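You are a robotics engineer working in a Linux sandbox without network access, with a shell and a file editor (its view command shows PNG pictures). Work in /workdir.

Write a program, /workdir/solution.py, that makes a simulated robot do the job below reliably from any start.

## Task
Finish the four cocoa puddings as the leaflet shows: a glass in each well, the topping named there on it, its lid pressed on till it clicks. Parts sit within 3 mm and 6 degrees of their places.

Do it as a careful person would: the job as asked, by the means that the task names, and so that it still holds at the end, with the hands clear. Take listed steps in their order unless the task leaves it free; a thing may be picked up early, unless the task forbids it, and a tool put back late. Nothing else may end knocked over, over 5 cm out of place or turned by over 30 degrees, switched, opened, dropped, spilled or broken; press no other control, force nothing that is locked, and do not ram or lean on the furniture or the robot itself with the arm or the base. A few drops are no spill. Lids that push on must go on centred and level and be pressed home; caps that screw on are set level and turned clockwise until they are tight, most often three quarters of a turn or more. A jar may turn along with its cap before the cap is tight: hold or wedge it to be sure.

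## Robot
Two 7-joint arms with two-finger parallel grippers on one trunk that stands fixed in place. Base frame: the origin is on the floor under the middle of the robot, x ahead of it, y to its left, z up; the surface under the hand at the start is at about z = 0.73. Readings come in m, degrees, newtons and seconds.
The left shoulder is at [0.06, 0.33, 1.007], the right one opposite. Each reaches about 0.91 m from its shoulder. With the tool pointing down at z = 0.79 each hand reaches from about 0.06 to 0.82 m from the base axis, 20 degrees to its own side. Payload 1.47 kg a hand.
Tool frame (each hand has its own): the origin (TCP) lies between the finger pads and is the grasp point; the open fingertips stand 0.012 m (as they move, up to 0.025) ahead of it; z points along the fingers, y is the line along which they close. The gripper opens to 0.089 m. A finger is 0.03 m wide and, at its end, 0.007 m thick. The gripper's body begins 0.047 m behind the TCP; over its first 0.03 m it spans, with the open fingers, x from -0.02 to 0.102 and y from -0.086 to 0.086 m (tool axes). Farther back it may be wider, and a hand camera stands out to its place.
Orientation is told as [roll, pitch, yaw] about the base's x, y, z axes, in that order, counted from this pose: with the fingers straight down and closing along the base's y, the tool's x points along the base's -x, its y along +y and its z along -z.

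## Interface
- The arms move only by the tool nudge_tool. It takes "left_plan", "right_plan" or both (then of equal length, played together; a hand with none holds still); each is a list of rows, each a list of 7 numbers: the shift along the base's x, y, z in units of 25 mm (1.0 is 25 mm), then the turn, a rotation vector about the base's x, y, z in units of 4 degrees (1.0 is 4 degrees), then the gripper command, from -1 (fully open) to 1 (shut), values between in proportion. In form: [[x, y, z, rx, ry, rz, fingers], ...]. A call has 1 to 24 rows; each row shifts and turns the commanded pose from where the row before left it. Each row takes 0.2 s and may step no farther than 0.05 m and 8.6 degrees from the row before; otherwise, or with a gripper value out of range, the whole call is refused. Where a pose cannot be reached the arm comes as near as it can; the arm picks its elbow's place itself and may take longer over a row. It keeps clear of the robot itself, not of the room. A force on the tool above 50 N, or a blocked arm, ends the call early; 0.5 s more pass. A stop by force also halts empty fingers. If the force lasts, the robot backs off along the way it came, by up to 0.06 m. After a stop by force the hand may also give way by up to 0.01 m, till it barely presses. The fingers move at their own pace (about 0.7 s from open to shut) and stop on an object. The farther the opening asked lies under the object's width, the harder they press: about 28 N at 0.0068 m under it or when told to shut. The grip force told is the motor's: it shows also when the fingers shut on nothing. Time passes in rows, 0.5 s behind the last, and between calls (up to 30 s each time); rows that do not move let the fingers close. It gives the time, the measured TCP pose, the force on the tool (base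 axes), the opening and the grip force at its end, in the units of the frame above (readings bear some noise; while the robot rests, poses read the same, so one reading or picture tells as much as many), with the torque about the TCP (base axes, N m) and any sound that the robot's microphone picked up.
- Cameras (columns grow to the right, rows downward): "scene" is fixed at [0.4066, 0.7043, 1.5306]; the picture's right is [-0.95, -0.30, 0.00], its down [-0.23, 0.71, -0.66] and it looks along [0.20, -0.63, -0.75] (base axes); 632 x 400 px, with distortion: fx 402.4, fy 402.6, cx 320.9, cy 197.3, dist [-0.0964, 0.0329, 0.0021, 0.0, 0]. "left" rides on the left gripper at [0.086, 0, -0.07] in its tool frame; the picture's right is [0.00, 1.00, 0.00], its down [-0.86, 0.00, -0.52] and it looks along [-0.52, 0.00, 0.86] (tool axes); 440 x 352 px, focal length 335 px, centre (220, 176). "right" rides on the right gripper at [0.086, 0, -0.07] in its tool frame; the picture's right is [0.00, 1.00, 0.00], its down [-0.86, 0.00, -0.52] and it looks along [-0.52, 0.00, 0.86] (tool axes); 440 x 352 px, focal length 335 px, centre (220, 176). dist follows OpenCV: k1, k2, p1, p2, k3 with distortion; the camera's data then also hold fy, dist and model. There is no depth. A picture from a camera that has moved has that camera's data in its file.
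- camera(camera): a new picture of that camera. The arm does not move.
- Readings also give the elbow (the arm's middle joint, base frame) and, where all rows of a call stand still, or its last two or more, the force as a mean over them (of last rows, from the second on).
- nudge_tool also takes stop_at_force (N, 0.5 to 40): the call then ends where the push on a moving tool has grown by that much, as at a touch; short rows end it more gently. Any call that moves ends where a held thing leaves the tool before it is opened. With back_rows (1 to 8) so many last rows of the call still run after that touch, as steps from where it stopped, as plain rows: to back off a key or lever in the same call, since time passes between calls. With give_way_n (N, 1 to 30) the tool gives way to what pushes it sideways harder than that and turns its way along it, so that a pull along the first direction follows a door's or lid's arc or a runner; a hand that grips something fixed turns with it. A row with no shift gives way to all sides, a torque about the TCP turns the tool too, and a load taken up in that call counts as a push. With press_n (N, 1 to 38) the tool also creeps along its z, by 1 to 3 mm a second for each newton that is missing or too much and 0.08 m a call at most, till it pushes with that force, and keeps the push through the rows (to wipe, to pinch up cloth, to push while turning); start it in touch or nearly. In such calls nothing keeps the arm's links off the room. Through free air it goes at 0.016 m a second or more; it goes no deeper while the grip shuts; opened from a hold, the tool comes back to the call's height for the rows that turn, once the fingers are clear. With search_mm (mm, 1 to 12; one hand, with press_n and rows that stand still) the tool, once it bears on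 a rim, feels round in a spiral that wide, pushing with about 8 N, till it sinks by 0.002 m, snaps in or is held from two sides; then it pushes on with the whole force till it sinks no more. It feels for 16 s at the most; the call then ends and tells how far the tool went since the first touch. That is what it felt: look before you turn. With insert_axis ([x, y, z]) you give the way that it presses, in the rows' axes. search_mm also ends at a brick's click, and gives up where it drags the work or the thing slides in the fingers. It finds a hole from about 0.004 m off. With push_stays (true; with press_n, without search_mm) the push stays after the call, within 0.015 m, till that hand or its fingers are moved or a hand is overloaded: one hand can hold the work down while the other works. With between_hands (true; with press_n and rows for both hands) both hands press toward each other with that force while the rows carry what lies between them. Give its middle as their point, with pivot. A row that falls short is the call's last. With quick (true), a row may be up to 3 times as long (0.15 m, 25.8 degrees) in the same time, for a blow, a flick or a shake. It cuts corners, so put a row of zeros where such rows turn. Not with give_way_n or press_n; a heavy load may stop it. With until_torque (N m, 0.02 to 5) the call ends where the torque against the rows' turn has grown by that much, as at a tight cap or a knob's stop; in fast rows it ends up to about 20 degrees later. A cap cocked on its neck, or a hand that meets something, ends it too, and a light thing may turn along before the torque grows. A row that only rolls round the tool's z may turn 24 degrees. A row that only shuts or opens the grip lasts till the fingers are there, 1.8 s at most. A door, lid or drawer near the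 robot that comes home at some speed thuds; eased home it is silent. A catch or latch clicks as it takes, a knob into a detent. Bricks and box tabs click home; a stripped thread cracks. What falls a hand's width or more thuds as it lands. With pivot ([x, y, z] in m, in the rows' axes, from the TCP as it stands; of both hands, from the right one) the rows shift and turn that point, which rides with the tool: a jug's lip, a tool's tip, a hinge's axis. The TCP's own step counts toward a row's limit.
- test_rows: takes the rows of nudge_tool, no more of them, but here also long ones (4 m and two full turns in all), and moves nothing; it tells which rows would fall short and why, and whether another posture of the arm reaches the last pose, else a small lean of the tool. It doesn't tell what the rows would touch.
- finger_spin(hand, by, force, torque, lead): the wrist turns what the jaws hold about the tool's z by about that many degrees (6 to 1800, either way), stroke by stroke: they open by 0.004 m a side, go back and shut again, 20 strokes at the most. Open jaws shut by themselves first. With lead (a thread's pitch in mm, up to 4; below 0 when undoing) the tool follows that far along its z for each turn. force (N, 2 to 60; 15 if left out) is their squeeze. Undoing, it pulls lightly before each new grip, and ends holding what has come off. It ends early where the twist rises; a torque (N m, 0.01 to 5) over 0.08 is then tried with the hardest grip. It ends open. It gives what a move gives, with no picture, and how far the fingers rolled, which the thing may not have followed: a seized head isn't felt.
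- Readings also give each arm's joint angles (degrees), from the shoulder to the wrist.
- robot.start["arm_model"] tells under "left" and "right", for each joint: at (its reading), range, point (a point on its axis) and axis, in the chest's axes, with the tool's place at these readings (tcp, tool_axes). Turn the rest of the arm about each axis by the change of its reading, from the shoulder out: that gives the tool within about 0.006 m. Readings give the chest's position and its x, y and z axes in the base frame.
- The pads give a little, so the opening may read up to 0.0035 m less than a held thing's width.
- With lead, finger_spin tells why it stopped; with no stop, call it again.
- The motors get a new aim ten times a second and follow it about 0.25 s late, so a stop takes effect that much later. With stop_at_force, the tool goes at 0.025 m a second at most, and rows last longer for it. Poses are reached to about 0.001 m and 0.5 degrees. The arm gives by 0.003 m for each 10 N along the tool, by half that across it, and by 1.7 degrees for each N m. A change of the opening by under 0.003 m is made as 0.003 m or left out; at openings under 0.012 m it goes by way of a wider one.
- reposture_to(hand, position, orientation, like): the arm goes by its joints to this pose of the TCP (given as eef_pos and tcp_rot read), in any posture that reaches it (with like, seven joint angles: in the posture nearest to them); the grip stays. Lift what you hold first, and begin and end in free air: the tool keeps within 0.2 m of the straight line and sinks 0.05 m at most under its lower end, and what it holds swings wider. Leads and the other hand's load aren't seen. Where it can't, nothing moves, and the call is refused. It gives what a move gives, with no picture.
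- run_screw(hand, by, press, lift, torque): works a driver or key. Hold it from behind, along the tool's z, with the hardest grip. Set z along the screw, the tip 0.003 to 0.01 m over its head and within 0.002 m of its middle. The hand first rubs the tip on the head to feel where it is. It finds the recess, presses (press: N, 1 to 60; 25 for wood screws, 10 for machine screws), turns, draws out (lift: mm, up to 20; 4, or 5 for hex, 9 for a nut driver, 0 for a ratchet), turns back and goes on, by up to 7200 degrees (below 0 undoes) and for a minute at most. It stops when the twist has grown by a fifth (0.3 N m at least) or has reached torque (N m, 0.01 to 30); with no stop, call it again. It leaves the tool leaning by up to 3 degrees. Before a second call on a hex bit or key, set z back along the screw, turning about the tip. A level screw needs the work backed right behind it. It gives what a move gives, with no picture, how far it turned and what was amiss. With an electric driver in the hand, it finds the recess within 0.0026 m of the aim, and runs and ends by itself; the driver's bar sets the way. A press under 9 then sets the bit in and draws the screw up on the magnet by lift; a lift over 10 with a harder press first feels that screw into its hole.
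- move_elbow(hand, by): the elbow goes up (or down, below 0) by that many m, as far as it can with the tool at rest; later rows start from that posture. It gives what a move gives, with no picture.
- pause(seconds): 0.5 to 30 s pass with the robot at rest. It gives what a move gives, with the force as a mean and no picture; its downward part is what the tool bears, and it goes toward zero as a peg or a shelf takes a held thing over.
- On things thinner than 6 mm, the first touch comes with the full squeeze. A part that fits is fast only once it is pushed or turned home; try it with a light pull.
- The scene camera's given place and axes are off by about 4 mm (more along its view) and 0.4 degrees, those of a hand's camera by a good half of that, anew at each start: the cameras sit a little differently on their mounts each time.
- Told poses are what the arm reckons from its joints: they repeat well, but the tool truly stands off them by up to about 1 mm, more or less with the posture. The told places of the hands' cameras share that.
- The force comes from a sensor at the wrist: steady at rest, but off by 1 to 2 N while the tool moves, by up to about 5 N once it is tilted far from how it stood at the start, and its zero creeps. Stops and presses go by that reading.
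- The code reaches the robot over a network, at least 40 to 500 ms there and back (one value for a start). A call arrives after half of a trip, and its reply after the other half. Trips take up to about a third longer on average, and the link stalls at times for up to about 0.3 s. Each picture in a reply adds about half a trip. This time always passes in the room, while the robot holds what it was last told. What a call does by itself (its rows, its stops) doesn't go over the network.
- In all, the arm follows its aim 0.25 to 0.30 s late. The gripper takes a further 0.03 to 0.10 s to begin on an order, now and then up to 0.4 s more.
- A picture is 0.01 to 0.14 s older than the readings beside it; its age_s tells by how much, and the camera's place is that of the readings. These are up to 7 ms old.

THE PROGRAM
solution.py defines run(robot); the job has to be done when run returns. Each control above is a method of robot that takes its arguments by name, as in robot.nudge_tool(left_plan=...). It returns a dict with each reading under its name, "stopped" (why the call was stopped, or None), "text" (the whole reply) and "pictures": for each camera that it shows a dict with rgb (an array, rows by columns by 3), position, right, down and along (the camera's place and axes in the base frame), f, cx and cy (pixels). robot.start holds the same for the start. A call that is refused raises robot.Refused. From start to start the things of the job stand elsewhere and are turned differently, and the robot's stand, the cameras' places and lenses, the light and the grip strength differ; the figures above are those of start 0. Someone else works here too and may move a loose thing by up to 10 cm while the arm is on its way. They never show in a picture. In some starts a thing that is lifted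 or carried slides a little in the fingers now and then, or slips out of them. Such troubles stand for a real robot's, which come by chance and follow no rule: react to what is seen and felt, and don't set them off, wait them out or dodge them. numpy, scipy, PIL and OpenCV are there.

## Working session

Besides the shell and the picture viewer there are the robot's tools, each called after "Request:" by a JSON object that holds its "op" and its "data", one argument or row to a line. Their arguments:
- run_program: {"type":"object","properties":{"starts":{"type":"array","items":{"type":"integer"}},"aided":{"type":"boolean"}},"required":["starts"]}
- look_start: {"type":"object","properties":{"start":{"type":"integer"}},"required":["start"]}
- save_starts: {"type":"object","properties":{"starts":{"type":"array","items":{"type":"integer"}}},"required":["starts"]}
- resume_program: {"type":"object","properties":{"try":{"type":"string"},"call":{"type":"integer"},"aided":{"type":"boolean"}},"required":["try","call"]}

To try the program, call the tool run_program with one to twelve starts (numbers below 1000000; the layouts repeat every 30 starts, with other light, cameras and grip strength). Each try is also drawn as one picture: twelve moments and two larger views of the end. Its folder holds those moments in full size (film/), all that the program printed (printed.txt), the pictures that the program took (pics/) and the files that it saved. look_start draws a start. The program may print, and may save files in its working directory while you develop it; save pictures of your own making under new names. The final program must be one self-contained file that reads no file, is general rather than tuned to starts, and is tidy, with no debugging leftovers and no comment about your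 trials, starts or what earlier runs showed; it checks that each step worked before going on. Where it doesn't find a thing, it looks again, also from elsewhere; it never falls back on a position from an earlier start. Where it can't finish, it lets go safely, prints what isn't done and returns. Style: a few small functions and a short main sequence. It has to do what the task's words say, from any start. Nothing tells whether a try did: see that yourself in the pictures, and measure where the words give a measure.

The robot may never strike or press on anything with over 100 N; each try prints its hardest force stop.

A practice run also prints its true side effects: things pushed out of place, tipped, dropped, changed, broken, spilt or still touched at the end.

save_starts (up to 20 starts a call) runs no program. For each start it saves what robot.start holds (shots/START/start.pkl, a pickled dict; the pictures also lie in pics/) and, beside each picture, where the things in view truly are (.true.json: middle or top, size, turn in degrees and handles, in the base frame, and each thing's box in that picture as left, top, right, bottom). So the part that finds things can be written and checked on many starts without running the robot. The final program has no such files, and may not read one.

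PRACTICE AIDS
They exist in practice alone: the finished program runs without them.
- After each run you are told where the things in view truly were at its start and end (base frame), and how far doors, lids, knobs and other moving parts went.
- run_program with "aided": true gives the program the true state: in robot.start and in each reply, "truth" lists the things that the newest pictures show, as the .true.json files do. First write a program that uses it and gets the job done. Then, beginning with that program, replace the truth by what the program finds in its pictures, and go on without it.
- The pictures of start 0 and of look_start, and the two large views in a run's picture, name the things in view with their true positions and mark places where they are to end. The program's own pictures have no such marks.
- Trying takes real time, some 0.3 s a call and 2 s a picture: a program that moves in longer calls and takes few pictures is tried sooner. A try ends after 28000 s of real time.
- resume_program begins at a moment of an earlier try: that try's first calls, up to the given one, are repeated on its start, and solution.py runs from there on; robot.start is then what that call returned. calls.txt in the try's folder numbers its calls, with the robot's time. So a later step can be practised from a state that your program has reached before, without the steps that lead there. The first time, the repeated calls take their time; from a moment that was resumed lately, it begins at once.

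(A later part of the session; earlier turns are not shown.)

```bash
cd /workdir && sed -n 830,1237p solution.py
```

```text
        for place in np.vstack([combos(rows, [outer]), combos(rows[::-1], [inner])]):
            scene.use(arm).travel(overhead(place + shift))
            pictures.append(arm.picture())
        if arm.offset is None:
            arm.offset = camera_offset(pictures)
        views += [arm.view(picture) for picture in pictures]
    return views


def find_things(scene, views):
    """The likeliest places of as many things of each kind as are still to be served."""
    free = scene.before_leaflet(at_height(GRID, TABLE)) > 0.005
    level, things = scene.level(GRID), []
    for name in KINDS:
        score = np.zeros(level.shape)
        for foot in (0.737, BLOCK_TOP, WELL_FLOOR + PUDDING_TOP)[:2 + (name != 'glass' and any(scene.served))]:
            here = abs(level - foot) < 0.008
            score[here] = np.nan_to_num(np.nanmax(roundness(views, Thing(name, foot * UP), GRID), 0))[here]
        for centre, names in zip(laid(WELLS, scene.block), scene.served):
            score[(distance(GRID, centre) < 0.04) & (len(names) > layer(name))] = 0
        score *= (score > (0.25 if name == 'lid' else 0.4)) / 2 ** scene.doubts(name, GRID)
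        for _ in range((1 if name in TOPPINGS else 4) - sum(name in names for names in scene.served)):
            place = GRID.reshape(-1, 2)[(score * free).argmax()]
            if (score * free).any():
                things.append(Thing(name, at_height(place, scene.level(place))))
                free &= distance(GRID, place) > things[-1].radius + 0.008
    return things


def survey(scene, shift):
    """Finds everything on the table afresh."""
    views = overhead_views(scene, shift)
    block, share = find_block(views)
    if share < 0.3:
        raise Mishap('the marble block is not in sight')
    scene.block, scene.boards, scene.leaflet = block, find_boards(views), find_leaflet(views)
    scene.menu = scene.menu or read_labels(views, block)
    scene.loose, scene.known = find_things(scene, views), True


def close_views(scene, thing):
    """Pictures of a thing from three sides, as the hand turns about an axis that points at it."""
    options, target = [], thing.at(thing.kind.shape[:, 1].mean())
    for arm, (tilt, aside, away) in itertools.product(
            scene.arms, combos(range(0, 51, 5), (-20, 0, 20), mm(85, 105, 125, 150))):
        axes = tilted(arm.bearing(thing.foot) + aside, tilt, np.array([-100, 0, 100]))
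        poses = Pose(target - away * axes[..., 2], axes)
        cost = arm.strain(poses).max() + (tilt / 20) ** 2 + away / 0.015
        options.append((cost, arm, list(map(Pose, *poses))))
    for cost, arm, poses in sorted(options, key=lambda option: option[0]):
        sweep = [placed(hand_points(OPEN), arm.path(a, b, 1)) for a, b in itertools.pairwise(poses)]
        if cost < np.inf and scene.gap(np.concatenate(sweep)).min() > 0.008:
            views = []
            for pose in poses:
                (arm.move if views else scene.use(arm).travel)(pose)
                views.append(arm.look())
            return views
    raise Mishap(f'no hand can get a close look at the {thing.name}')


def first_guess(scene, views, thing, axes):
    """The likeliest rough pose with one of these axes, near the thing's place and off other things."""
    grid, guesses = patch(thing.middle), []
    near = distance(grid, thing.middle) < 0.03
    for other in scene.things():
        if other is not thing and (other.name != 'glass' or thing.name == 'glass'):
            near &= (distance(grid, other.middle) > other.radius) | (thing.name == 'lid' != other.name)
    for level, axis in itertools.product(scene.levels(thing.middle, 0.03), axes):
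        model = Thing(thing.name, (level + extent(thing.kind.body, -axis[2])) * UP, axis)
        score = np.nan_to_num(np.nanmean(roundness(views, model, grid), 0))
        score *= near & (abs(scene.level(grid) - level) < 0.02)
        model.foot[:2] = grid.reshape(-1, 2)[score.argmax()] - model.middle[:2]
        guesses.append((score.max(), model))
    return max(guesses, key=lambda guess: guess[0])[1]


def locate(scene, views, thing):
    """The pose of a thing that is expected within a few centimetres of this one's place."""
    fits, standing, lying = [], [UP], at_height(circle(16)[:8], 0)
    for axes in (standing, lying) if thing.name == 'glass' else (standing,):
        model = first_guess(scene, views, thing, axes)
        with contextlib.suppress(Mishap):
            fits.append(fit_thing(views, model, scene.levels(model.middle, thing.radius + 0.005)))
    found, misfit = min(fits, key=lambda fit: fit[1], default=(None, np.inf))
    if misfit > 1.3:
        raise Mishap(f'no {thing.name} is seen where it is looked for')
    if found.name == 'lid' and found.foot[2] > scene.levels(found.foot, found.radius).max() + 0.02:
        raise Mishap('a lid lies upside down')
    return right_way_round(views, found) if found.kind is FALLEN_GLASS else found


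# ---------------------------------------------------------------- planning a move

# A way to hold a thing is the hand's yaw and tilt to the thing's own axis, and the place of the
# thing's waist on the pads: how far along the tool's x, and how far behind the fingertips.
YAWS = np.arange(0, 360, 10)
ALONG, DEEP = mm(-12, -8, -4, 0, 4), mm(1, 2.5, 5)
Move = namedtuple('Move', 'cost arm grasp opening release')


def chosen(poses, index):
    return Pose(poses.point[index], poses.axes[index])


def holding(thing, ways):
    """The tool's pose for each of these ways to hold the thing."""
    yaw, tilt, along, deep = ways.T
    axes = Rotation.align_vectors(thing.axis, UP)[0].as_matrix() @ tilted(yaw, tilt)
    waist = np.stack([along, 0 * along, fingertip(thing.kind.width) - deep], -1)
    return Pose(thing.at(thing.kind.waist) - np.einsum('nij,nj->ni', axes, waist), axes)


def insecurity(thing, ways):
    """The cost of each way: a hold near a pad's edge is weak, and pads must stay off a lid's ring."""
    _, tilt, along, deep = ways.T
    way = np.radians(tilt)
    corner = thing.kind.waist - deep * np.cos(way) - abs(0.016 * np.sin(way)) - along * np.sin(way)
    cost = 0.0012 / deep + 0.004 / (0.016 - abs(along))
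    return np.where((corner < 0.0098) & (thing.name == 'lid'), np.inf, cost)


def difficulty(scene, poses, opening, skip=None):
    """For each arm and pose: the arm's strain, plus a price on every close shave."""
    strain = np.array([arm.strain(poses) for arm in scene.arms])
    gap = np.where(np.isfinite(strain).any(0), 1.0, -1.0)
    for points in (hand_points(opening)[::23], hand_points(opening)):
        left = gap > -0.0003
        gap[left] = scene.gap(placed(points, chosen(poses, left)), skip).min(-1, initial=1)
    price = (np.maximum(0.003 - gap, 0) / 0.001) ** 2 + 60 * (gap < 0.0007)
    return strain + np.where(gap > -0.0003, price, np.inf)


def grasps(scene, thing, ways):
    """Poses for these ways, their cost for each arm, and the opening to come down with."""
    spare = 0.012 if thing.name not in TOPPINGS else 0.005 if thing.foot[2] > OVER_BLOCK else 0.007
    poses, opening = holding(thing, ways), thing.kind.width + spare
    return poses, difficulty(scene, poses, opening, thing) + insecurity(thing, ways), opening


def parting(thing):
    """The opening at which a thing is let go."""
    return thing.kind.width + (0.004 if thing.name in TOPPINGS else 0.012)


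def plan_serving(scene, thing, seat):
    """The easiest move that takes an upright thing straight to its seat."""
    ways = combos(YAWS, np.arange(-10, 56, 5), ALONG, DEEP)
    picks, pick_costs, opening = grasps(scene, thing, ways)
    puts = holding(seat, ways)
    put_costs = difficulty(scene, puts, parting(thing), thing) + (ways[:, 1] / 35) ** 2
    costs = np.array([pick_costs, put_costs]).reshape(2, 2, len(YAWS), -1)
    total = costs.min(2).sum(0)
    side, hold = np.unravel_index(total.argmin(), total.shape)
    pick, put = costs[:, side, :, hold].argmin(-1) * total.shape[1] + hold
    return Move(total.min(), scene.arms[side], chosen(picks, pick), opening, chosen(puts, put))


def free_spots(scene, thing):
    """Flat places away from other things and not far from the block, and the cost of each."""
    spots = combos(np.arange(0.41, 0.76, 0.02), np.arange(-0.44, 0.45, 0.02))
    around = spots[:, None] + np.vstack([circle(16) * (thing.radius + r) for r in mm(0, 15, 30)])
    level = scene.level(around)
    room = scene.gap(at_height(around, 0) + (level[..., None] + 0.009) * UP, thing).min(-1)
    cramped = np.min([distance(spots, arm.shoulder) for arm in scene.arms], 0) < 0.44
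    cost = (distance(spots, scene.block) / 0.3) ** 2 + 1000 * (0.009 - room)
    cost += 6 * (np.ptp(level, axis=1) > 0) + 6 * (level[:, 0] > BOARD_TOP) + 3 * cramped
    best = np.argsort(cost)[:90]
    return np.c_[spots, level[:, 0]][best], cost[best]


def setting_down(thing, ways):
    """For each way: the tool's best tilt to set the thing down, the height of its waist over the
    ground then, and the cost of the lean that is left and of the drop."""
    kind, tilts = thing.kind, np.arange(-25, 71, 5)
    ups, lean = tilted(0, tilts)[:, 2], ways[:, 1:2] - tilts
    standing = extent(kind.body - (0, kind.waist), -np.cos(np.radians(lean)))
    waist = np.stack([ways[:, 2], 0 * ways[:, 2], fingertip(kind.width) - ways[:, 3]], -1)
    height = np.maximum(waist @ ups.T - (hand_points(kind.width) @ ups.T).min(0) + 0.0025, standing)
    harmless = 15 if thing.name in TOPPINGS else 5
    cost = (lean / harmless) ** 2 + ((height - standing) / 0.004) ** 2 + (tilts / 50) ** 2
    best = np.arange(len(ways)), cost.argmin(1)
    return tilts[best[1]], height[best], cost[best]


def plan_staging(scene, thing):
    """The easiest move that stands a thing on a free spot, as upright as it can be got."""
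    ways = combos(YAWS, np.arange(-180, 180, 5), ALONG, DEEP)
    rises = holding(thing, ways).axes[:, 2]
    ways = ways[(abs(rises[:, 1]) < 0.45) & (rises[:, 2] < -0.3)]
    picks, costs, opening = grasps(scene, thing, ways)
    tilts, heights, set_costs = setting_down(thing, ways)
    side, way = np.unravel_index((costs + set_costs).argmin(), costs.shape)
    grasp, axes = chosen(picks, way), tilted(YAWS[::2], tilts[way])
    waist = (thing.at(thing.kind.waist) - grasp.point) @ grasp.axes
    spots, spot_costs = free_spots(scene, thing)
    points = spots[:, None] + heights[way] * UP - axes @ waist
    puts = Pose(points.reshape(-1, 3), np.vstack([axes] * len(spots)))
    put_costs = difficulty(scene, puts, parting(thing), thing)[side] + np.repeat(spot_costs, len(axes))
    release = chosen(puts, put_costs.argmin())
    return Move(costs[side, way] + put_costs.min(), scene.arms[side], grasp, opening, release)


# ---------------------------------------------------------------- handling

def grip(arm, thing):
    """Closes on the thing; on soft food a little further each time, till it is just felt."""
    width = thing.kind.width
    if thing.name in TOPPINGS:
        for opening in width + np.arange(0.001, -0.003, -0.0003):
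            arm.fingers(opening + 0.0035, opening)
            if arm.reading('grip_force') > 0.55:
                return True
        return False
    arm.fingers(width + 0.001, width - 0.003, width - 0.007)
    return arm.reading('grip_force') > 4


def pick(scene, move, thing):
    """Grips the thing, after a last look at it from between the fingers."""
    arm, grasp = scene.use(move.arm), move.grasp
    above = thing.hull()[:, 2].max() + 0.008 - placed(hand_points(move.opening), grasp)[:, 2].min()
    way_out = unit(UP - grasp.axes[2, 1] * grasp.axes[:, 1]) * above
    arm.travel(shifted(grasp, way_out), move.opening)
    seen = refit(arm.look(), thing)
    if not arm.creep(shifted(grasp, seen.foot - thing.foot), way_out):
        arm.fail(grasp, f'met something beside the {thing.name}')
    if not grip(arm, thing):
        arm.fail(grasp, f'did not feel the {thing.name}')
    point, axes = arm.source = arm.pose
    thing.foot = seen.foot - axes[:, 1] * ((seen.at(thing.kind.waist) - point) @ axes[:, 1])
    arm.load, arm.clicked = thing, False


def carry(scene, arm, *stops):
    """Lifts the load just high enough for the way over these poses, and takes it over the first."""
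    start, hanging = arm.pose, arm.load.hull() - arm.load.kind.sag * UP
    points = np.vstack([hand_points(arm.opening), (hanging - start.point) @ start.axes])
    for height in max(pose.point[2] for pose in (start, *stops)) + np.arange(0.02, 0.2, 0.005):
        route = [raised(pose, height) for pose in (start, *stops)]
        swept = [placed(points, arm.path(a, b, 0.015)) for a, b in itertools.pairwise(route)]
        if scene.gap(np.concatenate(swept), arm.load).min() > 0.005:
            break
    arm.move(route[0], 0.01)
    arm.move(route[1], 0.02)


def let_go(arm):
    thing, arm.load = arm.load, None
    arm.fingers(parting(thing))
    arm.glide(shifted(arm.pose, 0.03 * UP), step=0.006)


def set_down(arm, release):
    arm.glide(release, 0.003, stop_at_force=3)
    let_go(arm)


def set_aside(scene, thing):
    """Stands a thing that leans, lies or is hard to get at on a free spot."""
    cost, arm, grasp, _, release = move = plan_staging(scene, thing)
    if not np.isfinite(cost):
        raise Mishap(f'no hand can take the {thing.name} where it is')
    pick(scene, move, thing)
    if grasp.axes[:, 2] @ release.axes[:, 2] > 0.7:
        carry(scene, arm, release)
    else:
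        arm.travel(shifted(release, 0.02 * UP), arm.opening)
    set_down(arm, release)


def sighting(scene, release):
    """A pose near the release from which the camera sees the block's labels above what is held."""
    eye, ray = release.point + release.axes @ CAMERA, release.axes @ (CAMERA_AXES[2] - 0.2 * CAMERA_AXES[1])
    spot = eye + ray * (BLOCK_TOP - 0.05 - eye[2]) / ray[2]
    return shifted(release, at_height(laid(LABELS, scene.block).mean(0) - spot[:2], 0.015))


def put_in_place(scene, move, thing, well):
    """Takes the thing to its seat, with a last look at the block, and presses it home if it is a lid."""
    arm, axes = move.arm, move.release.axes
    pick(scene, move, thing)
    carry(scene, arm, sighting(scene, move.release), move.release)
    view = arm.look()
    view.hide(np.vstack([thing.hull(), thing.hull() - thing.kind.sag * UP]))
    scene.check_block([view])
    inside = (thing.foot - arm.pose.point) @ arm.pose.axes
    goal = Pose(scene.seat(thing.name, well).foot - arm.drift - axes @ inside, axes)
    arm.move(raised(goal, arm.pose.point[2]), 0.02)
    arm.creep(goal, 0.03 * UP)
    if thing.name == 'glass' and thing.foot[2] > WELL_FLOOR + 0.01:
        arm.nudge(np.zeros((10, 6)), press_n=8, search_mm=6, insert_axis=[0, 0, -1])
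    for force in (26, 36):
        if thing.name == 'lid' and not arm.clicked:
            arm.nudge(np.zeros((10, 6)), press_n=force, insert_axis=[0, 0, -1])
    let_go(arm)


def back_off(scene):
    """After a mishap, each hand puts back what it still holds, opens and rises."""
    for arm in scene.arms:
        with contextlib.suppress(Mishap):
            if arm.load:
                arm.travel(shifted(arm.source, 0.02 * UP), arm.opening)
        with contextlib.suppress(Mishap):
            if arm.load:
                set_down(arm, shifted(arm.pose, (arm.source.point - arm.pose.point) * UP))
        arm.fingers(min(arm.opening + 0.004, OPEN))
        arm.rise()


# ---------------------------------------------------------------- the job

def find(scene, name, well):
    """The loose thing of this kind that is nearest to the well, measured from close by."""
    things = [thing for thing in scene.loose if thing.name == name]
    if not things:
        raise Mishap(f'no {name} is in sight')
    place = scene.seat(name, well).foot
    thing = min(things, key=lambda thing: (scene.doubts(name, thing.foot), distance(thing.foot, place)))
    scene.decoys.append(Thing(name, thing.foot))
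    views = close_views(scene, thing)
    found = locate(scene, views, thing)
    scene.decoys.pop()
    thing.foot, thing.axis = found.foot, found.axis
    if distance(thing.foot, place) < 0.015:
        scene.check_block(views)
    return thing


def serve(scene, name, well):
    """Gets a thing of this kind to its seat at the well: a lid till it clicks, others till seen there."""
    placer, tolerance = None, 0.004 if name == 'glass' else 0.0015
    for _ in range(8):
        thing, seat = find(scene, name, well), scene.seat(name, well)
        off = np.linalg.norm(thing.foot - seat.foot)
        if placer and name != 'lid' and off < 0.004:
            placer.drift += (thing.foot - seat.foot) / 2
        if name != 'lid' and thing.lean < 1 and off < tolerance:
            break
        move = plan_serving(scene, thing, seat) if thing.lean < 1 else None
        if move and move.cost < (50 if thing.handled else 12):
            put_in_place(scene, move, thing, well)
            placer, tolerance = move.arm, tolerance + 0.0003
            if name == 'lid' and placer.clicked:
                break
        else:
            set_aside(scene, thing)
        thing.handled = True
    else:
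        raise Mishap(f'the {name} does not stay in its place')
    if name == 'glass':
        scene.play[well] = np.clip(0.8 * (thing.foot - seat.foot)[:2], -0.0015, 0.0015)
    scene.loose.remove(thing)
    scene.served[well].append(name)


def make_room(scene):
    """Sets aside the toppings that no hand could take once the glasses stand in the wells."""
    later = copy.copy(scene)
    later.served = [['glass'] for _ in WELLS]
    for thing in scene.loose:
        if thing.name in TOPPINGS and min(distance(laid(WELLS, scene.block), thing.foot)) < 0.13:
            if plan_staging(later, find(scene, thing.name, 0)).cost > 12:
                set_aside(scene, thing)


def last_look(scene):
    """Strikes off every lid that does not show on its glass, seen from high above."""
    arm = min(scene.arms, key=lambda arm: distance(arm.shoulder, scene.block))
    scene.use(arm).travel(overhead(scene.block[:2]))
    views = [arm.look()]
    for well, names in enumerate(scene.served):
        seat = scene.seat('lid', well)
        grid = patch(seat.foot)
        score = np.nanmax(roundness(views, seat, grid)[0, distance(grid, seat.foot) < 0.005])
        if 'lid' in names and score < 0.2:
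            names.remove('lid')


def attempt(scene, step, *arguments):
    """Does a step. After a mishap it starts over from a new survey, then also from other places."""
    for shift in np.outer((0, 0, 1, -1, 0, 1), mm(25, 40)):
        try:
            if not scene.known:
                survey(scene, shift)
            return step(scene, *arguments)
        except (Mishap, ValueError) as mishap:
            print(f'Trying again: {mishap}')
            scene.known = False
            back_off(scene)


def run(robot):
    warnings.simplefilter('ignore', RuntimeWarning)      # means over hidden pixels are meant to be NaN
    scene = Scene([Arm(robot, side) for side in SHOULDERS])
    attempt(scene, make_room)
    if scene.menu is None:
        return print('Not done: all four puddings')
    wells = np.argsort(-laid(WELLS, scene.block)[:, 0])
    steps = ([('glass', well) for well in wells] + [(name, scene.menu.index(name)) for name in TOPPINGS]
             + [('lid', well) for well in wells])
    for name, well in steps:
        if len(scene.served[well]) == layer(name):
            attempt(scene, serve, name, well)
    attempt(scene, last_look)
    for name, well in steps:
        if name not in scene.served[well]:
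            print(f'Not done: the {name} of the {scene.menu[well]} pudding')
```

Request:
{"op": "run_program", "data": {
  "starts": [162,164,166,168,169,170],
  "aided": false
}}

```text
start 162: the program ran to its end; ended at 964 s after 590 calls; force stops 0; side effects: none; picture: runs/022_start162/film.png
truly, at the start (base frame, m): marble serving block middle [0.679, 0.012, 0.743], turned -94.0 degrees; glass of cocoa pudding middle [0.606, 0.28, 0.771], turned -92.0 degrees; strawberry middle [0.555, -0.384, 0.742], turned 37.0 degrees; glass of cocoa pudding middle [0.597, 0.183, 0.771], turned 16.0 degrees; meringue middle [0.493, -0.211, 0.742], turned -74.0 degrees; glass of cocoa pudding middle [0.716, 0.276, 0.771], turned -92.0 degrees; pistachio macaron middle [0.54, -0.308, 0.749], turned -125.0 degrees; glass of cocoa pudding middle [0.713, 0.188, 0.771], turned -92.0 degrees; chocolate truffle middle [0.672, -0.132, 0.751], turned -147.0 degrees; dome lid middle [0.665, -0.197, 0.757], turned -90.0 degrees; dome lid middle [0.643, -0.294, 0.757], turned -166.0 degrees; dome lid middle [0.761, -0.273, 0.757], turned 16.0 degrees; dome lid middle [0.671, -0.415, 0.747], turned 111.0 degrees; glass board middle [0.664, 0.234, 0.735], turned -92.0 degrees; topping board middle [0.665, -0.24, 0.735], turned -90.0 degrees
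truly, at the end (base frame, m): marble serving block middle [0.679, 0.012, 0.743], turned -94.0 degrees; glass of cocoa pudding middle [0.647, 0.058, 0.771], turned -103.0 degrees; strawberry middle [0.741, 0.052, 0.806], turned 156.0 degrees; glass of cocoa pudding middle [0.735, -0.035, 0.771], turned -4.0 degrees; meringue middle [0.735, -0.035, 0.806], turned -83.0 degrees; glass of cocoa pudding middle [0.641, -0.029, 0.771], turned -126.0 degrees; pistachio macaron middle [0.647, 0.058, 0.803], turned -96.0 degrees; glass of cocoa pudding middle [0.741, 0.052, 0.771], turned -114.0 degrees; chocolate truffle middle [0.64, -0.028, 0.805], turned -157.0 degrees; dome lid middle [0.741, 0.052, 0.811], turned -72.0 degrees; dome lid middle [0.647, 0.058, 0.811], turned -135.0 degrees; dome lid middle [0.735, -0.035, 0.811], turned 35.0 degrees; dome lid middle [0.641, -0.029, 0.811], turned 151.0 degrees; pudding leaflet middle [0.94, 0.02, 0.863], turned -90.0 degrees; glass board middle [0.664, 0.234, 0.735], turned -92.0 degrees; topping board middle [0.665, -0.24, 0.735], turned -90.0 degrees

start 164: the program ran to its end; ended at 1080 s after 659 calls; force stops 0; side effects: none; picture: runs/022_start164/film.png
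truly, at the start (base frame, m): marble serving block middle [0.664, 0.011, 0.743], turned -83.0 degrees; glass of cocoa pudding middle [0.564, 0.267, 0.771], turned -89.0 degrees; strawberry middle [0.625, -0.144, 0.752], turned 23.0 degrees; glass of cocoa pudding middle [0.565, 0.179, 0.771], turned -89.0 degrees; meringue middle [0.523, -0.201, 0.752], turned -74.0 degrees; glass of cocoa pudding middle [0.674, 0.269, 0.771], turned -89.0 degrees; pistachio macaron middle [0.57, -0.392, 0.739], turned 145.0 degrees; glass of cocoa pudding middle [0.675, 0.181, 0.771], turned -89.0 degrees; chocolate truffle middle [0.758, -0.163, 0.751], turned -107.0 degrees; dome lid middle [0.654, -0.217, 0.757], turned -13.0 degrees; dome lid middle [0.615, -0.302, 0.757], turned -90.0 degrees; dome lid middle [0.712, -0.392, 0.752], turned 80.0 degrees; dome lid middle [0.801, -0.263, 0.747], turned -12.0 degrees; topping board middle [0.615, -0.24, 0.735], turned -90.0 degrees; glass board middle [0.624, 0.224, 0.735], turned -89.0 degrees
truly, at the end (base frame, m): marble serving block middle [0.664, 0.011, 0.743], turned -83.0 degrees; glass of cocoa pudding middle [0.624, 0.05, 0.771], turned -112.0 degrees; strawberry middle [0.716, 0.062, 0.806], turned 32.0 degrees; glass of cocoa pudding middle [0.717, 0.062, 0.771], turned -110.0 degrees; meringue middle [0.727, -0.024, 0.806], turned -52.0 degrees; glass of cocoa pudding middle [0.634, -0.036, 0.771], turned -109.0 degrees; pistachio macaron middle [0.623, 0.049, 0.803], turned 114.0 degrees; glass of cocoa pudding middle [0.727, -0.025, 0.771], turned -116.0 degrees; chocolate truffle middle [0.634, -0.035, 0.805], turned -95.0 degrees; dome lid middle [0.727, -0.025, 0.811], turned 4.0 degrees; dome lid middle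 [0.634, -0.036, 0.811], turned -60.0 degrees; dome lid middle [0.624, 0.05, 0.811], turned 179.0 degrees; dome lid middle [0.717, 0.062, 0.811], turned 10.0 degrees; pudding leaflet middle [0.887, 0.015, 0.863], turned -90.0 degrees; glass board middle [0.624, 0.224, 0.735], turned -89.0 degrees; topping board middle [0.615, -0.24, 0.735], turned -90.0 degrees

start 166: the program ran to its end; ended at 1079 s after 650 calls; force stops 0; side effects: none; picture: runs/022_start166/film.png
truly, at the start (base frame, m): marble serving block middle [0.615, 0.065, 0.743], turned -90.0 degrees; glass of cocoa pudding middle [0.595, 0.294, 0.771], turned 15.0 degrees; strawberry middle [0.632, -0.334, 0.742], turned -45.0 degrees; glass of cocoa pudding middle [0.566, 0.224, 0.771], turned -90.0 degrees; meringue middle [0.621, -0.061, 0.752], turned -28.0 degrees; glass of cocoa pudding middle [0.675, 0.313, 0.771], turned -90.0 degrees; pistachio macaron middle [0.705, -0.341, 0.739], turned 97.0 degrees; glass of cocoa pudding middle [0.676, 0.225, 0.771], turned -90.0 degrees; chocolate truffle middle [0.745, -0.03, 0.741], turned -20.0 degrees; dome lid middle [0.615, -0.147, 0.757], turned -90.0 degrees; dome lid middle [0.594, -0.238, 0.757], turned 71.0 degrees; dome lid middle [0.734, -0.114, 0.757], turned 156.0 degrees; dome lid middle [0.522, -0.364, 0.747], turned -117.0 degrees; topping board middle [0.615, -0.19, 0.735], turned -90.0 degrees; glass board middle [0.625, 0.268, 0.735], turned -90.0 degrees
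truly, at the end (base frame, m): marble serving block middle [0.615, 0.065, 0.743], turned -90.0 degrees; glass of cocoa pudding middle [0.579, 0.11, 0.771], turned -4.0 degrees; strawberry middle [0.673, 0.11, 0.806], turned 85.0 degrees; glass of cocoa pudding middle [0.674, 0.022, 0.771], turned -128.0 degrees; meringue middle [0.673, 0.022, 0.806], turned -16.0 degrees; glass of cocoa pudding middle [0.58, 0.021, 0.771], turned -119.0 degrees; pistachio macaron middle [0.579, 0.11, 0.803], turned 78.0 degrees; glass of cocoa pudding middle [0.673, 0.11, 0.771], turned -99.0 degrees; chocolate truffle middle [0.58, 0.022, 0.805], turned 11.0 degrees; dome lid middle [0.674, 0.022, 0.811], turned -76.0 degrees; dome lid middle [0.579, 0.11, 0.811], turned 101.0 degrees; dome lid middle [0.673, 0.11, 0.811], turned 176.0 degrees; dome lid middle [0.58, 0.021, 0.811], turned -87.0 degrees; glass board middle [0.625, 0.268, 0.735], turned -90.0 degrees; pudding leaflet middle [0.888, 0.093, 0.863], turned -90.0 degrees; topping board middle [0.615, -0.19, 0.735], turned -90.0 degrees

start 168: the program ran to its end; ended at 1370 s after 677 calls; force stops 0; side effects: none; picture: runs/022_start168/film.png
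truly, at the start (base frame, m): marble serving block middle [0.639, 0.113, 0.743], turned -90.0 degrees; glass of cocoa pudding middle [0.553, 0.372, 0.771], turned -88.0 degrees; strawberry middle [0.749, -0.031, 0.752], turned 144.0 degrees; glass of cocoa pudding middle [0.542, 0.295, 0.771], turned -73.0 degrees; meringue middle [0.722, -0.126, 0.752], turned -120.0 degrees; glass of cocoa pudding middle [0.683, 0.367, 0.771], turned 50.0 degrees; pistachio macaron middle [0.68, -0.024, 0.749], turned -41.0 degrees; glass of cocoa pudding middle [0.636, 0.278, 0.771], turned 29.0 degrees; chocolate truffle middle [0.778, -0.261, 0.741], turned 15.0 degrees; dome lid middle [0.641, -0.103, 0.757], turned 128.0 degrees; dome lid middle [0.689, -0.203, 0.757], turned 56.0 degrees; dome lid middle [0.807, -0.189, 0.747], turned -52.0 degrees; glass board middle [0.614, 0.33, 0.735], turned -88.0 degrees
truly, at the end (base frame, m): marble serving block middle [0.639, 0.113, 0.743], turned -90.0 degrees; glass of cocoa pudding middle [0.604, 0.158, 0.771], turned -108.0 degrees; strawberry middle [0.699, 0.157, 0.806], turned 145.0 degrees; glass of cocoa pudding middle [0.698, 0.069, 0.771], turned -123.0 degrees; meringue middle [0.696, 0.067, 0.806], turned -109.0 degrees; glass of cocoa pudding middle [0.603, 0.07, 0.771], turned 21.0 degrees; pistachio macaron middle [0.603, 0.16, 0.803], turned -31.0 degrees; glass of cocoa pudding middle [0.698, 0.157, 0.771], turned 19.0 degrees; chocolate truffle middle [0.603, 0.072, 0.805], turned 97.0 degrees; dome lid middle [0.698, 0.157, 0.811], turned 146.0 degrees; dome lid middle [0.698, 0.069, 0.811], turned 75.0 degrees; dome lid middle [0.604, 0.158, 0.811], turned -23.0 degrees; dome lid middle [0.603, 0.07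, 0.811], turned 145.0 degrees; pudding leaflet middle [0.887, 0.115, 0.863], turned -90.0 degrees; glass board middle [0.614, 0.33, 0.735], turned -88.0 degrees; topping board middle [0.615, -0.14, 0.735], turned -90.0 degrees

start 169: the program ran to its end; ended at 1648 s after 988 calls; force stops 0; side effects: none; picture: runs/022_start169/film.png
truly, at the start (base frame, m): marble serving block middle [0.652, 0.068, 0.743], turned -90.0 degrees; glass of cocoa pudding middle [0.57, 0.313, 0.771], turned -89.0 degrees; strawberry middle [0.62, -0.069, 0.752], turned 149.0 degrees; glass of cocoa pudding middle [0.572, 0.225, 0.771], turned -89.0 degrees; meringue middle [0.745, -0.245, 0.752], turned 64.0 degrees; glass of cocoa pudding middle [0.649, 0.305, 0.771], turned 171.0 degrees; pistachio macaron middle [0.814, -0.235, 0.739], turned 56.0 degrees; glass of cocoa pudding middle [0.669, 0.223, 0.771], turned 155.0 degrees; chocolate truffle middle [0.778, -0.294, 0.741], turned -36.0 degrees; dome lid middle [0.615, -0.147, 0.757], turned -90.0 degrees; dome lid middle [0.654, -0.237, 0.757], turned 39.0 degrees; dome lid middle [0.715, -0.147, 0.757], turned -90.0 degrees; dome lid middle [0.647, -0.354, 0.747], turned -109.0 degrees; topping board middle [0.615, -0.19, 0.735], turned -90.0 degrees
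truly, at the end (base frame, m): marble serving block middle [0.652, 0.068, 0.743], turned -90.0 degrees; glass of cocoa pudding middle [0.617, 0.113, 0.771], turned -108.0 degrees; strawberry middle [0.712, 0.112, 0.806], turned 160.0 degrees; glass of cocoa pudding middle [0.616, 0.025, 0.771], turned -55.0 degrees; meringue middle [0.745, -0.245, 0.752], turned 64.0 degrees; glass of cocoa pudding middle [0.711, 0.113, 0.771], turned 152.0 degrees; pistachio macaron middle [0.616, 0.114, 0.803], turned 85.0 degrees; glass of cocoa pudding middle [0.53, -0.239, 0.771], turned -88.0 degrees; chocolate truffle middle [0.615, 0.026, 0.805], turned -5.0 degrees; dome lid middle [0.616, 0.025, 0.811], turned -75.0 degrees; dome lid middle [0.617, 0.113, 0.811], turned 69.0 degrees; dome lid middle [0.711, 0.113, 0.811], turned -78.0 degrees; dome lid middle [0.647, -0.354, 0.747], turned -109.0 degrees; pudding leaflet middle [0.883, 0.118, 0.863], turned -88.0 degrees; glass board middle [0.631, 0.271, 0.735], turned -89.0 degrees; topping board middle [0.615, -0.19, 0.735], turned -90.0 degrees
Trying again: the load slipped out of the left hand
Trying again: the load slipped out of the left hand
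Trying again: the left hand met something beside the glass
Trying again: the right hand met something beside the glass
Trying again: the glass does not show where it is looked for
Trying again: the right hand met something beside the glass
Trying again: the load slipped out of the right hand
Trying again: the right hand met something beside the glass
Not done: the glass of the meringue pudding
Not done: the meringue of the meringue pudding
Not done: the lid of the meringue pudding

start 170: the program ran to its end; ended at 1277 s after 735 calls; force stops 0; side effects: none; picture: runs/022_start170/film.png
truly, at the start (base frame, m): marble serving block middle [0.627, 0.015, 0.743], turned -87.0 degrees; glass of cocoa pudding middle [0.56, 0.276, 0.771], turned -88.0 degrees; strawberry middle [0.735, -0.386, 0.742], turned -179.0 degrees; glass of cocoa pudding middle [0.594, 0.199, 0.771], turned -156.0 degrees; meringue middle [0.62, -0.412, 0.738], turned 151.0 degrees; glass of cocoa pudding middle [0.67, 0.279, 0.771], turned -88.0 degrees; pistachio macaron middle [0.521, -0.313, 0.749], turned 160.0 degrees; glass of cocoa pudding middle [0.672, 0.191, 0.771], turned -88.0 degrees; chocolate truffle middle [0.728, -0.224, 0.751], turned -160.0 degrees; dome lid middle [0.61, -0.207, 0.757], turned -86.0 degrees; dome lid middle [0.617, -0.312, 0.757], turned -86.0 degrees; dome lid middle [0.537, -0.409, 0.752], turned 78.0 degrees; dome lid middle [0.763, -0.286, 0.757], turned 2.0 degrees; glass board middle [0.621, 0.234, 0.735], turned -88.0 degrees; topping board middle [0.613, -0.249, 0.735], turned -86.0 degrees
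truly, at the end (base frame, m): marble serving block middle [0.627, 0.015, 0.743], turned -87.0 degrees; glass of cocoa pudding middle [0.594, -0.031, 0.771], turned -109.0 degrees; strawberry middle [0.684, 0.063, 0.806], turned -109.0 degrees; glass of cocoa pudding middle [0.683, 0.063, 0.771], turned -167.0 degrees; meringue middle [0.687, -0.025, 0.806], turned -25.0 degrees; glass of cocoa pudding middle [0.589, 0.057, 0.771], turned -117.0 degrees; pistachio macaron middle [0.589, 0.058, 0.803], turned -159.0 degrees; glass of cocoa pudding middle [0.688, -0.024, 0.771], turned -119.0 degrees; chocolate truffle middle [0.593, -0.03, 0.805], turned -139.0 degrees; dome lid middle [0.688, -0.024, 0.811], turned -67.0 degrees; dome lid middle [0.594, -0.031, 0.811], turned -55.0 degrees; dome lid middle [0.589, 0.057, 0.811], turned 141.0 degrees; dome lid middle [0.683, 0.063, 0.811], turned 19.0 degrees; pudding leaflet middle [0.887, 0.015, 0.863], turned -90.0 degrees; glass board middle [0.621, 0.234, 0.735], turned -88.0 degrees; topping board middle [0.613, -0.249, 0.735], turned -86.0 degrees
```

View /workdir/runs/022_start169/film.png

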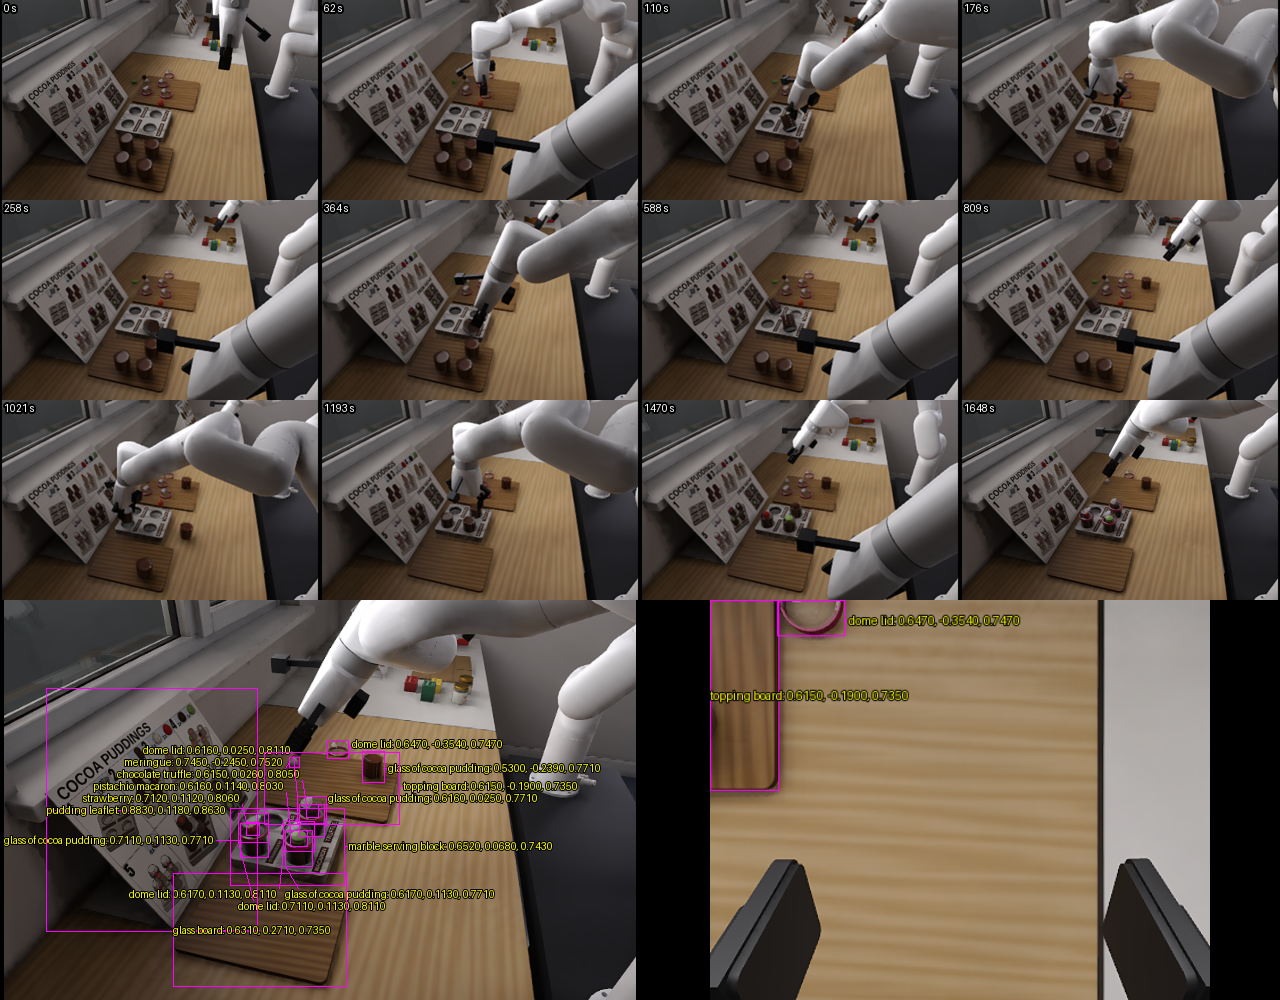

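```bash
cd /workdir && ls runs/022_start169 runs/022_start169/film && ls runs/022_start169/pics | wc -l && head -c 1500 runs/022_start169/calls.txt && grep -n -i -E "stop|left the|thud" runs/022_start169/calls.txt | cut -c1-220 | head -40; ls dev src
```

```text
runs/022_start169:
calls.txt
film
film.png
pics
printed.txt
solution.py

runs/022_start169/film:
00_0s.png
01_62s.png
02_110s.png
03_176s.png
04_258s.png
05_364s.png
06_588s.png
07_809s.png
08_1021s.png
09_1193s.png
10_1470s.png
11_1648s.png
446
1 2.8 s reposture_to
2 5.7 s reposture_to
3 5.7 s camera
4 7.3 s reposture_to
5 7.4 s camera
6 9.1 s reposture_to
7 9.2 s camera
8 10.9 s reposture_to
9 11.0 s camera
10 12.5 s reposture_to
11 12.6 s camera
12 14.0 s reposture_to
13 14.1 s camera
14 16.8 s reposture_to
15 18.2 s reposture_to
16 18.3 s camera
17 19.8 s reposture_to
18 19.9 s camera
19 21.6 s reposture_to
20 21.7 s camera
21 23.4 s reposture_to
22 23.5 s camera
23 25.1 s reposture_to
24 25.2 s camera
25 26.7 s reposture_to
26 26.8 s camera
27 55.0 s reposture_to
28 56.2 s nudge_tool
29 58.5 s nudge_tool
30 58.6 s camera
31 61.8 s nudge_tool
32 61.9 s camera
33 65.2 s nudge_tool
34 65.2 s camera
35 68.8 s nudge_tool
36 70.0 s nudge_tool
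37 72.9 s reposture_to
38 75.4 s reposture_to
39 76.5 s nudge_tool
40 77.3 s nudge_tool
41 77.4 s camera
42 80.6 s nudge_tool
43 80.7 s camera
44 83.9 s nudge_tool
45 84.0 s camera
46 87.5 s nudge_tool
47 88.8 s nudge_tool
48 91.3 s reposture_to
49 92.6 s nudge_tool
50 95.2 s nudge_tool
51 95.3 s camera
52 96.1 s nudge_tool
53 97.3 s nudge_tool
54 98.5 s nudge_tool
55 99.7 s nudge_tool
56 100.9 s nudge_tool
57 102.1 s nudge_tool
58 103.1 s nudge_tool
59 104.0 s nudge_tool
60 105.9 s nudge_tool
61 107.5 s nudge_tool
62 109.5 s nudge_tool
63 110.5 s nudge_tool
64 111.5 s nudge_tool
65 112.8 s nudge_tool
66 114.2 s nudge_tool
67 116.0 s reposture_to
68 116.1 s camera
69 117.6 s reposture_to
70 117.7 s camera
71 119.4 s reposture_to
72 119.5 s camera
73 122.0 s reposture_to
74 122.0 # notes (dev)
dev:
D.pkl
brief.sh
build.sh
d1.py
d2.py
d3.py
d4.py
d5.py
d6.py
d7.py
drop.py
ed.py
exp2.py
exp3.py
exp4.py
exp5.py
exp6.py
exp7.py
exp8.py
exp9.py
final.sh
layouts.py
lib0.py
lib1.py
lib1q.py
log.py
log2.py
m.png
mont.py
t1.py
t2.py
t3.py
t4.py
t5.py
t6.py
u1.py
u2.py
u3.py
u4.py
u5.py
u6.py
u7.py
u8.py
u9.py
v1.py
v2.py
v3.py
v4.py
v5.py
v6.py
v7.py
v8.py
vis.py
w1.py
w2.py
x1.py
x2.py
x3.py

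src:
a_base.py
b_see.py
c_fit.py
d_arm.py
e_scene.py
f_plan.py
g_job.py
```

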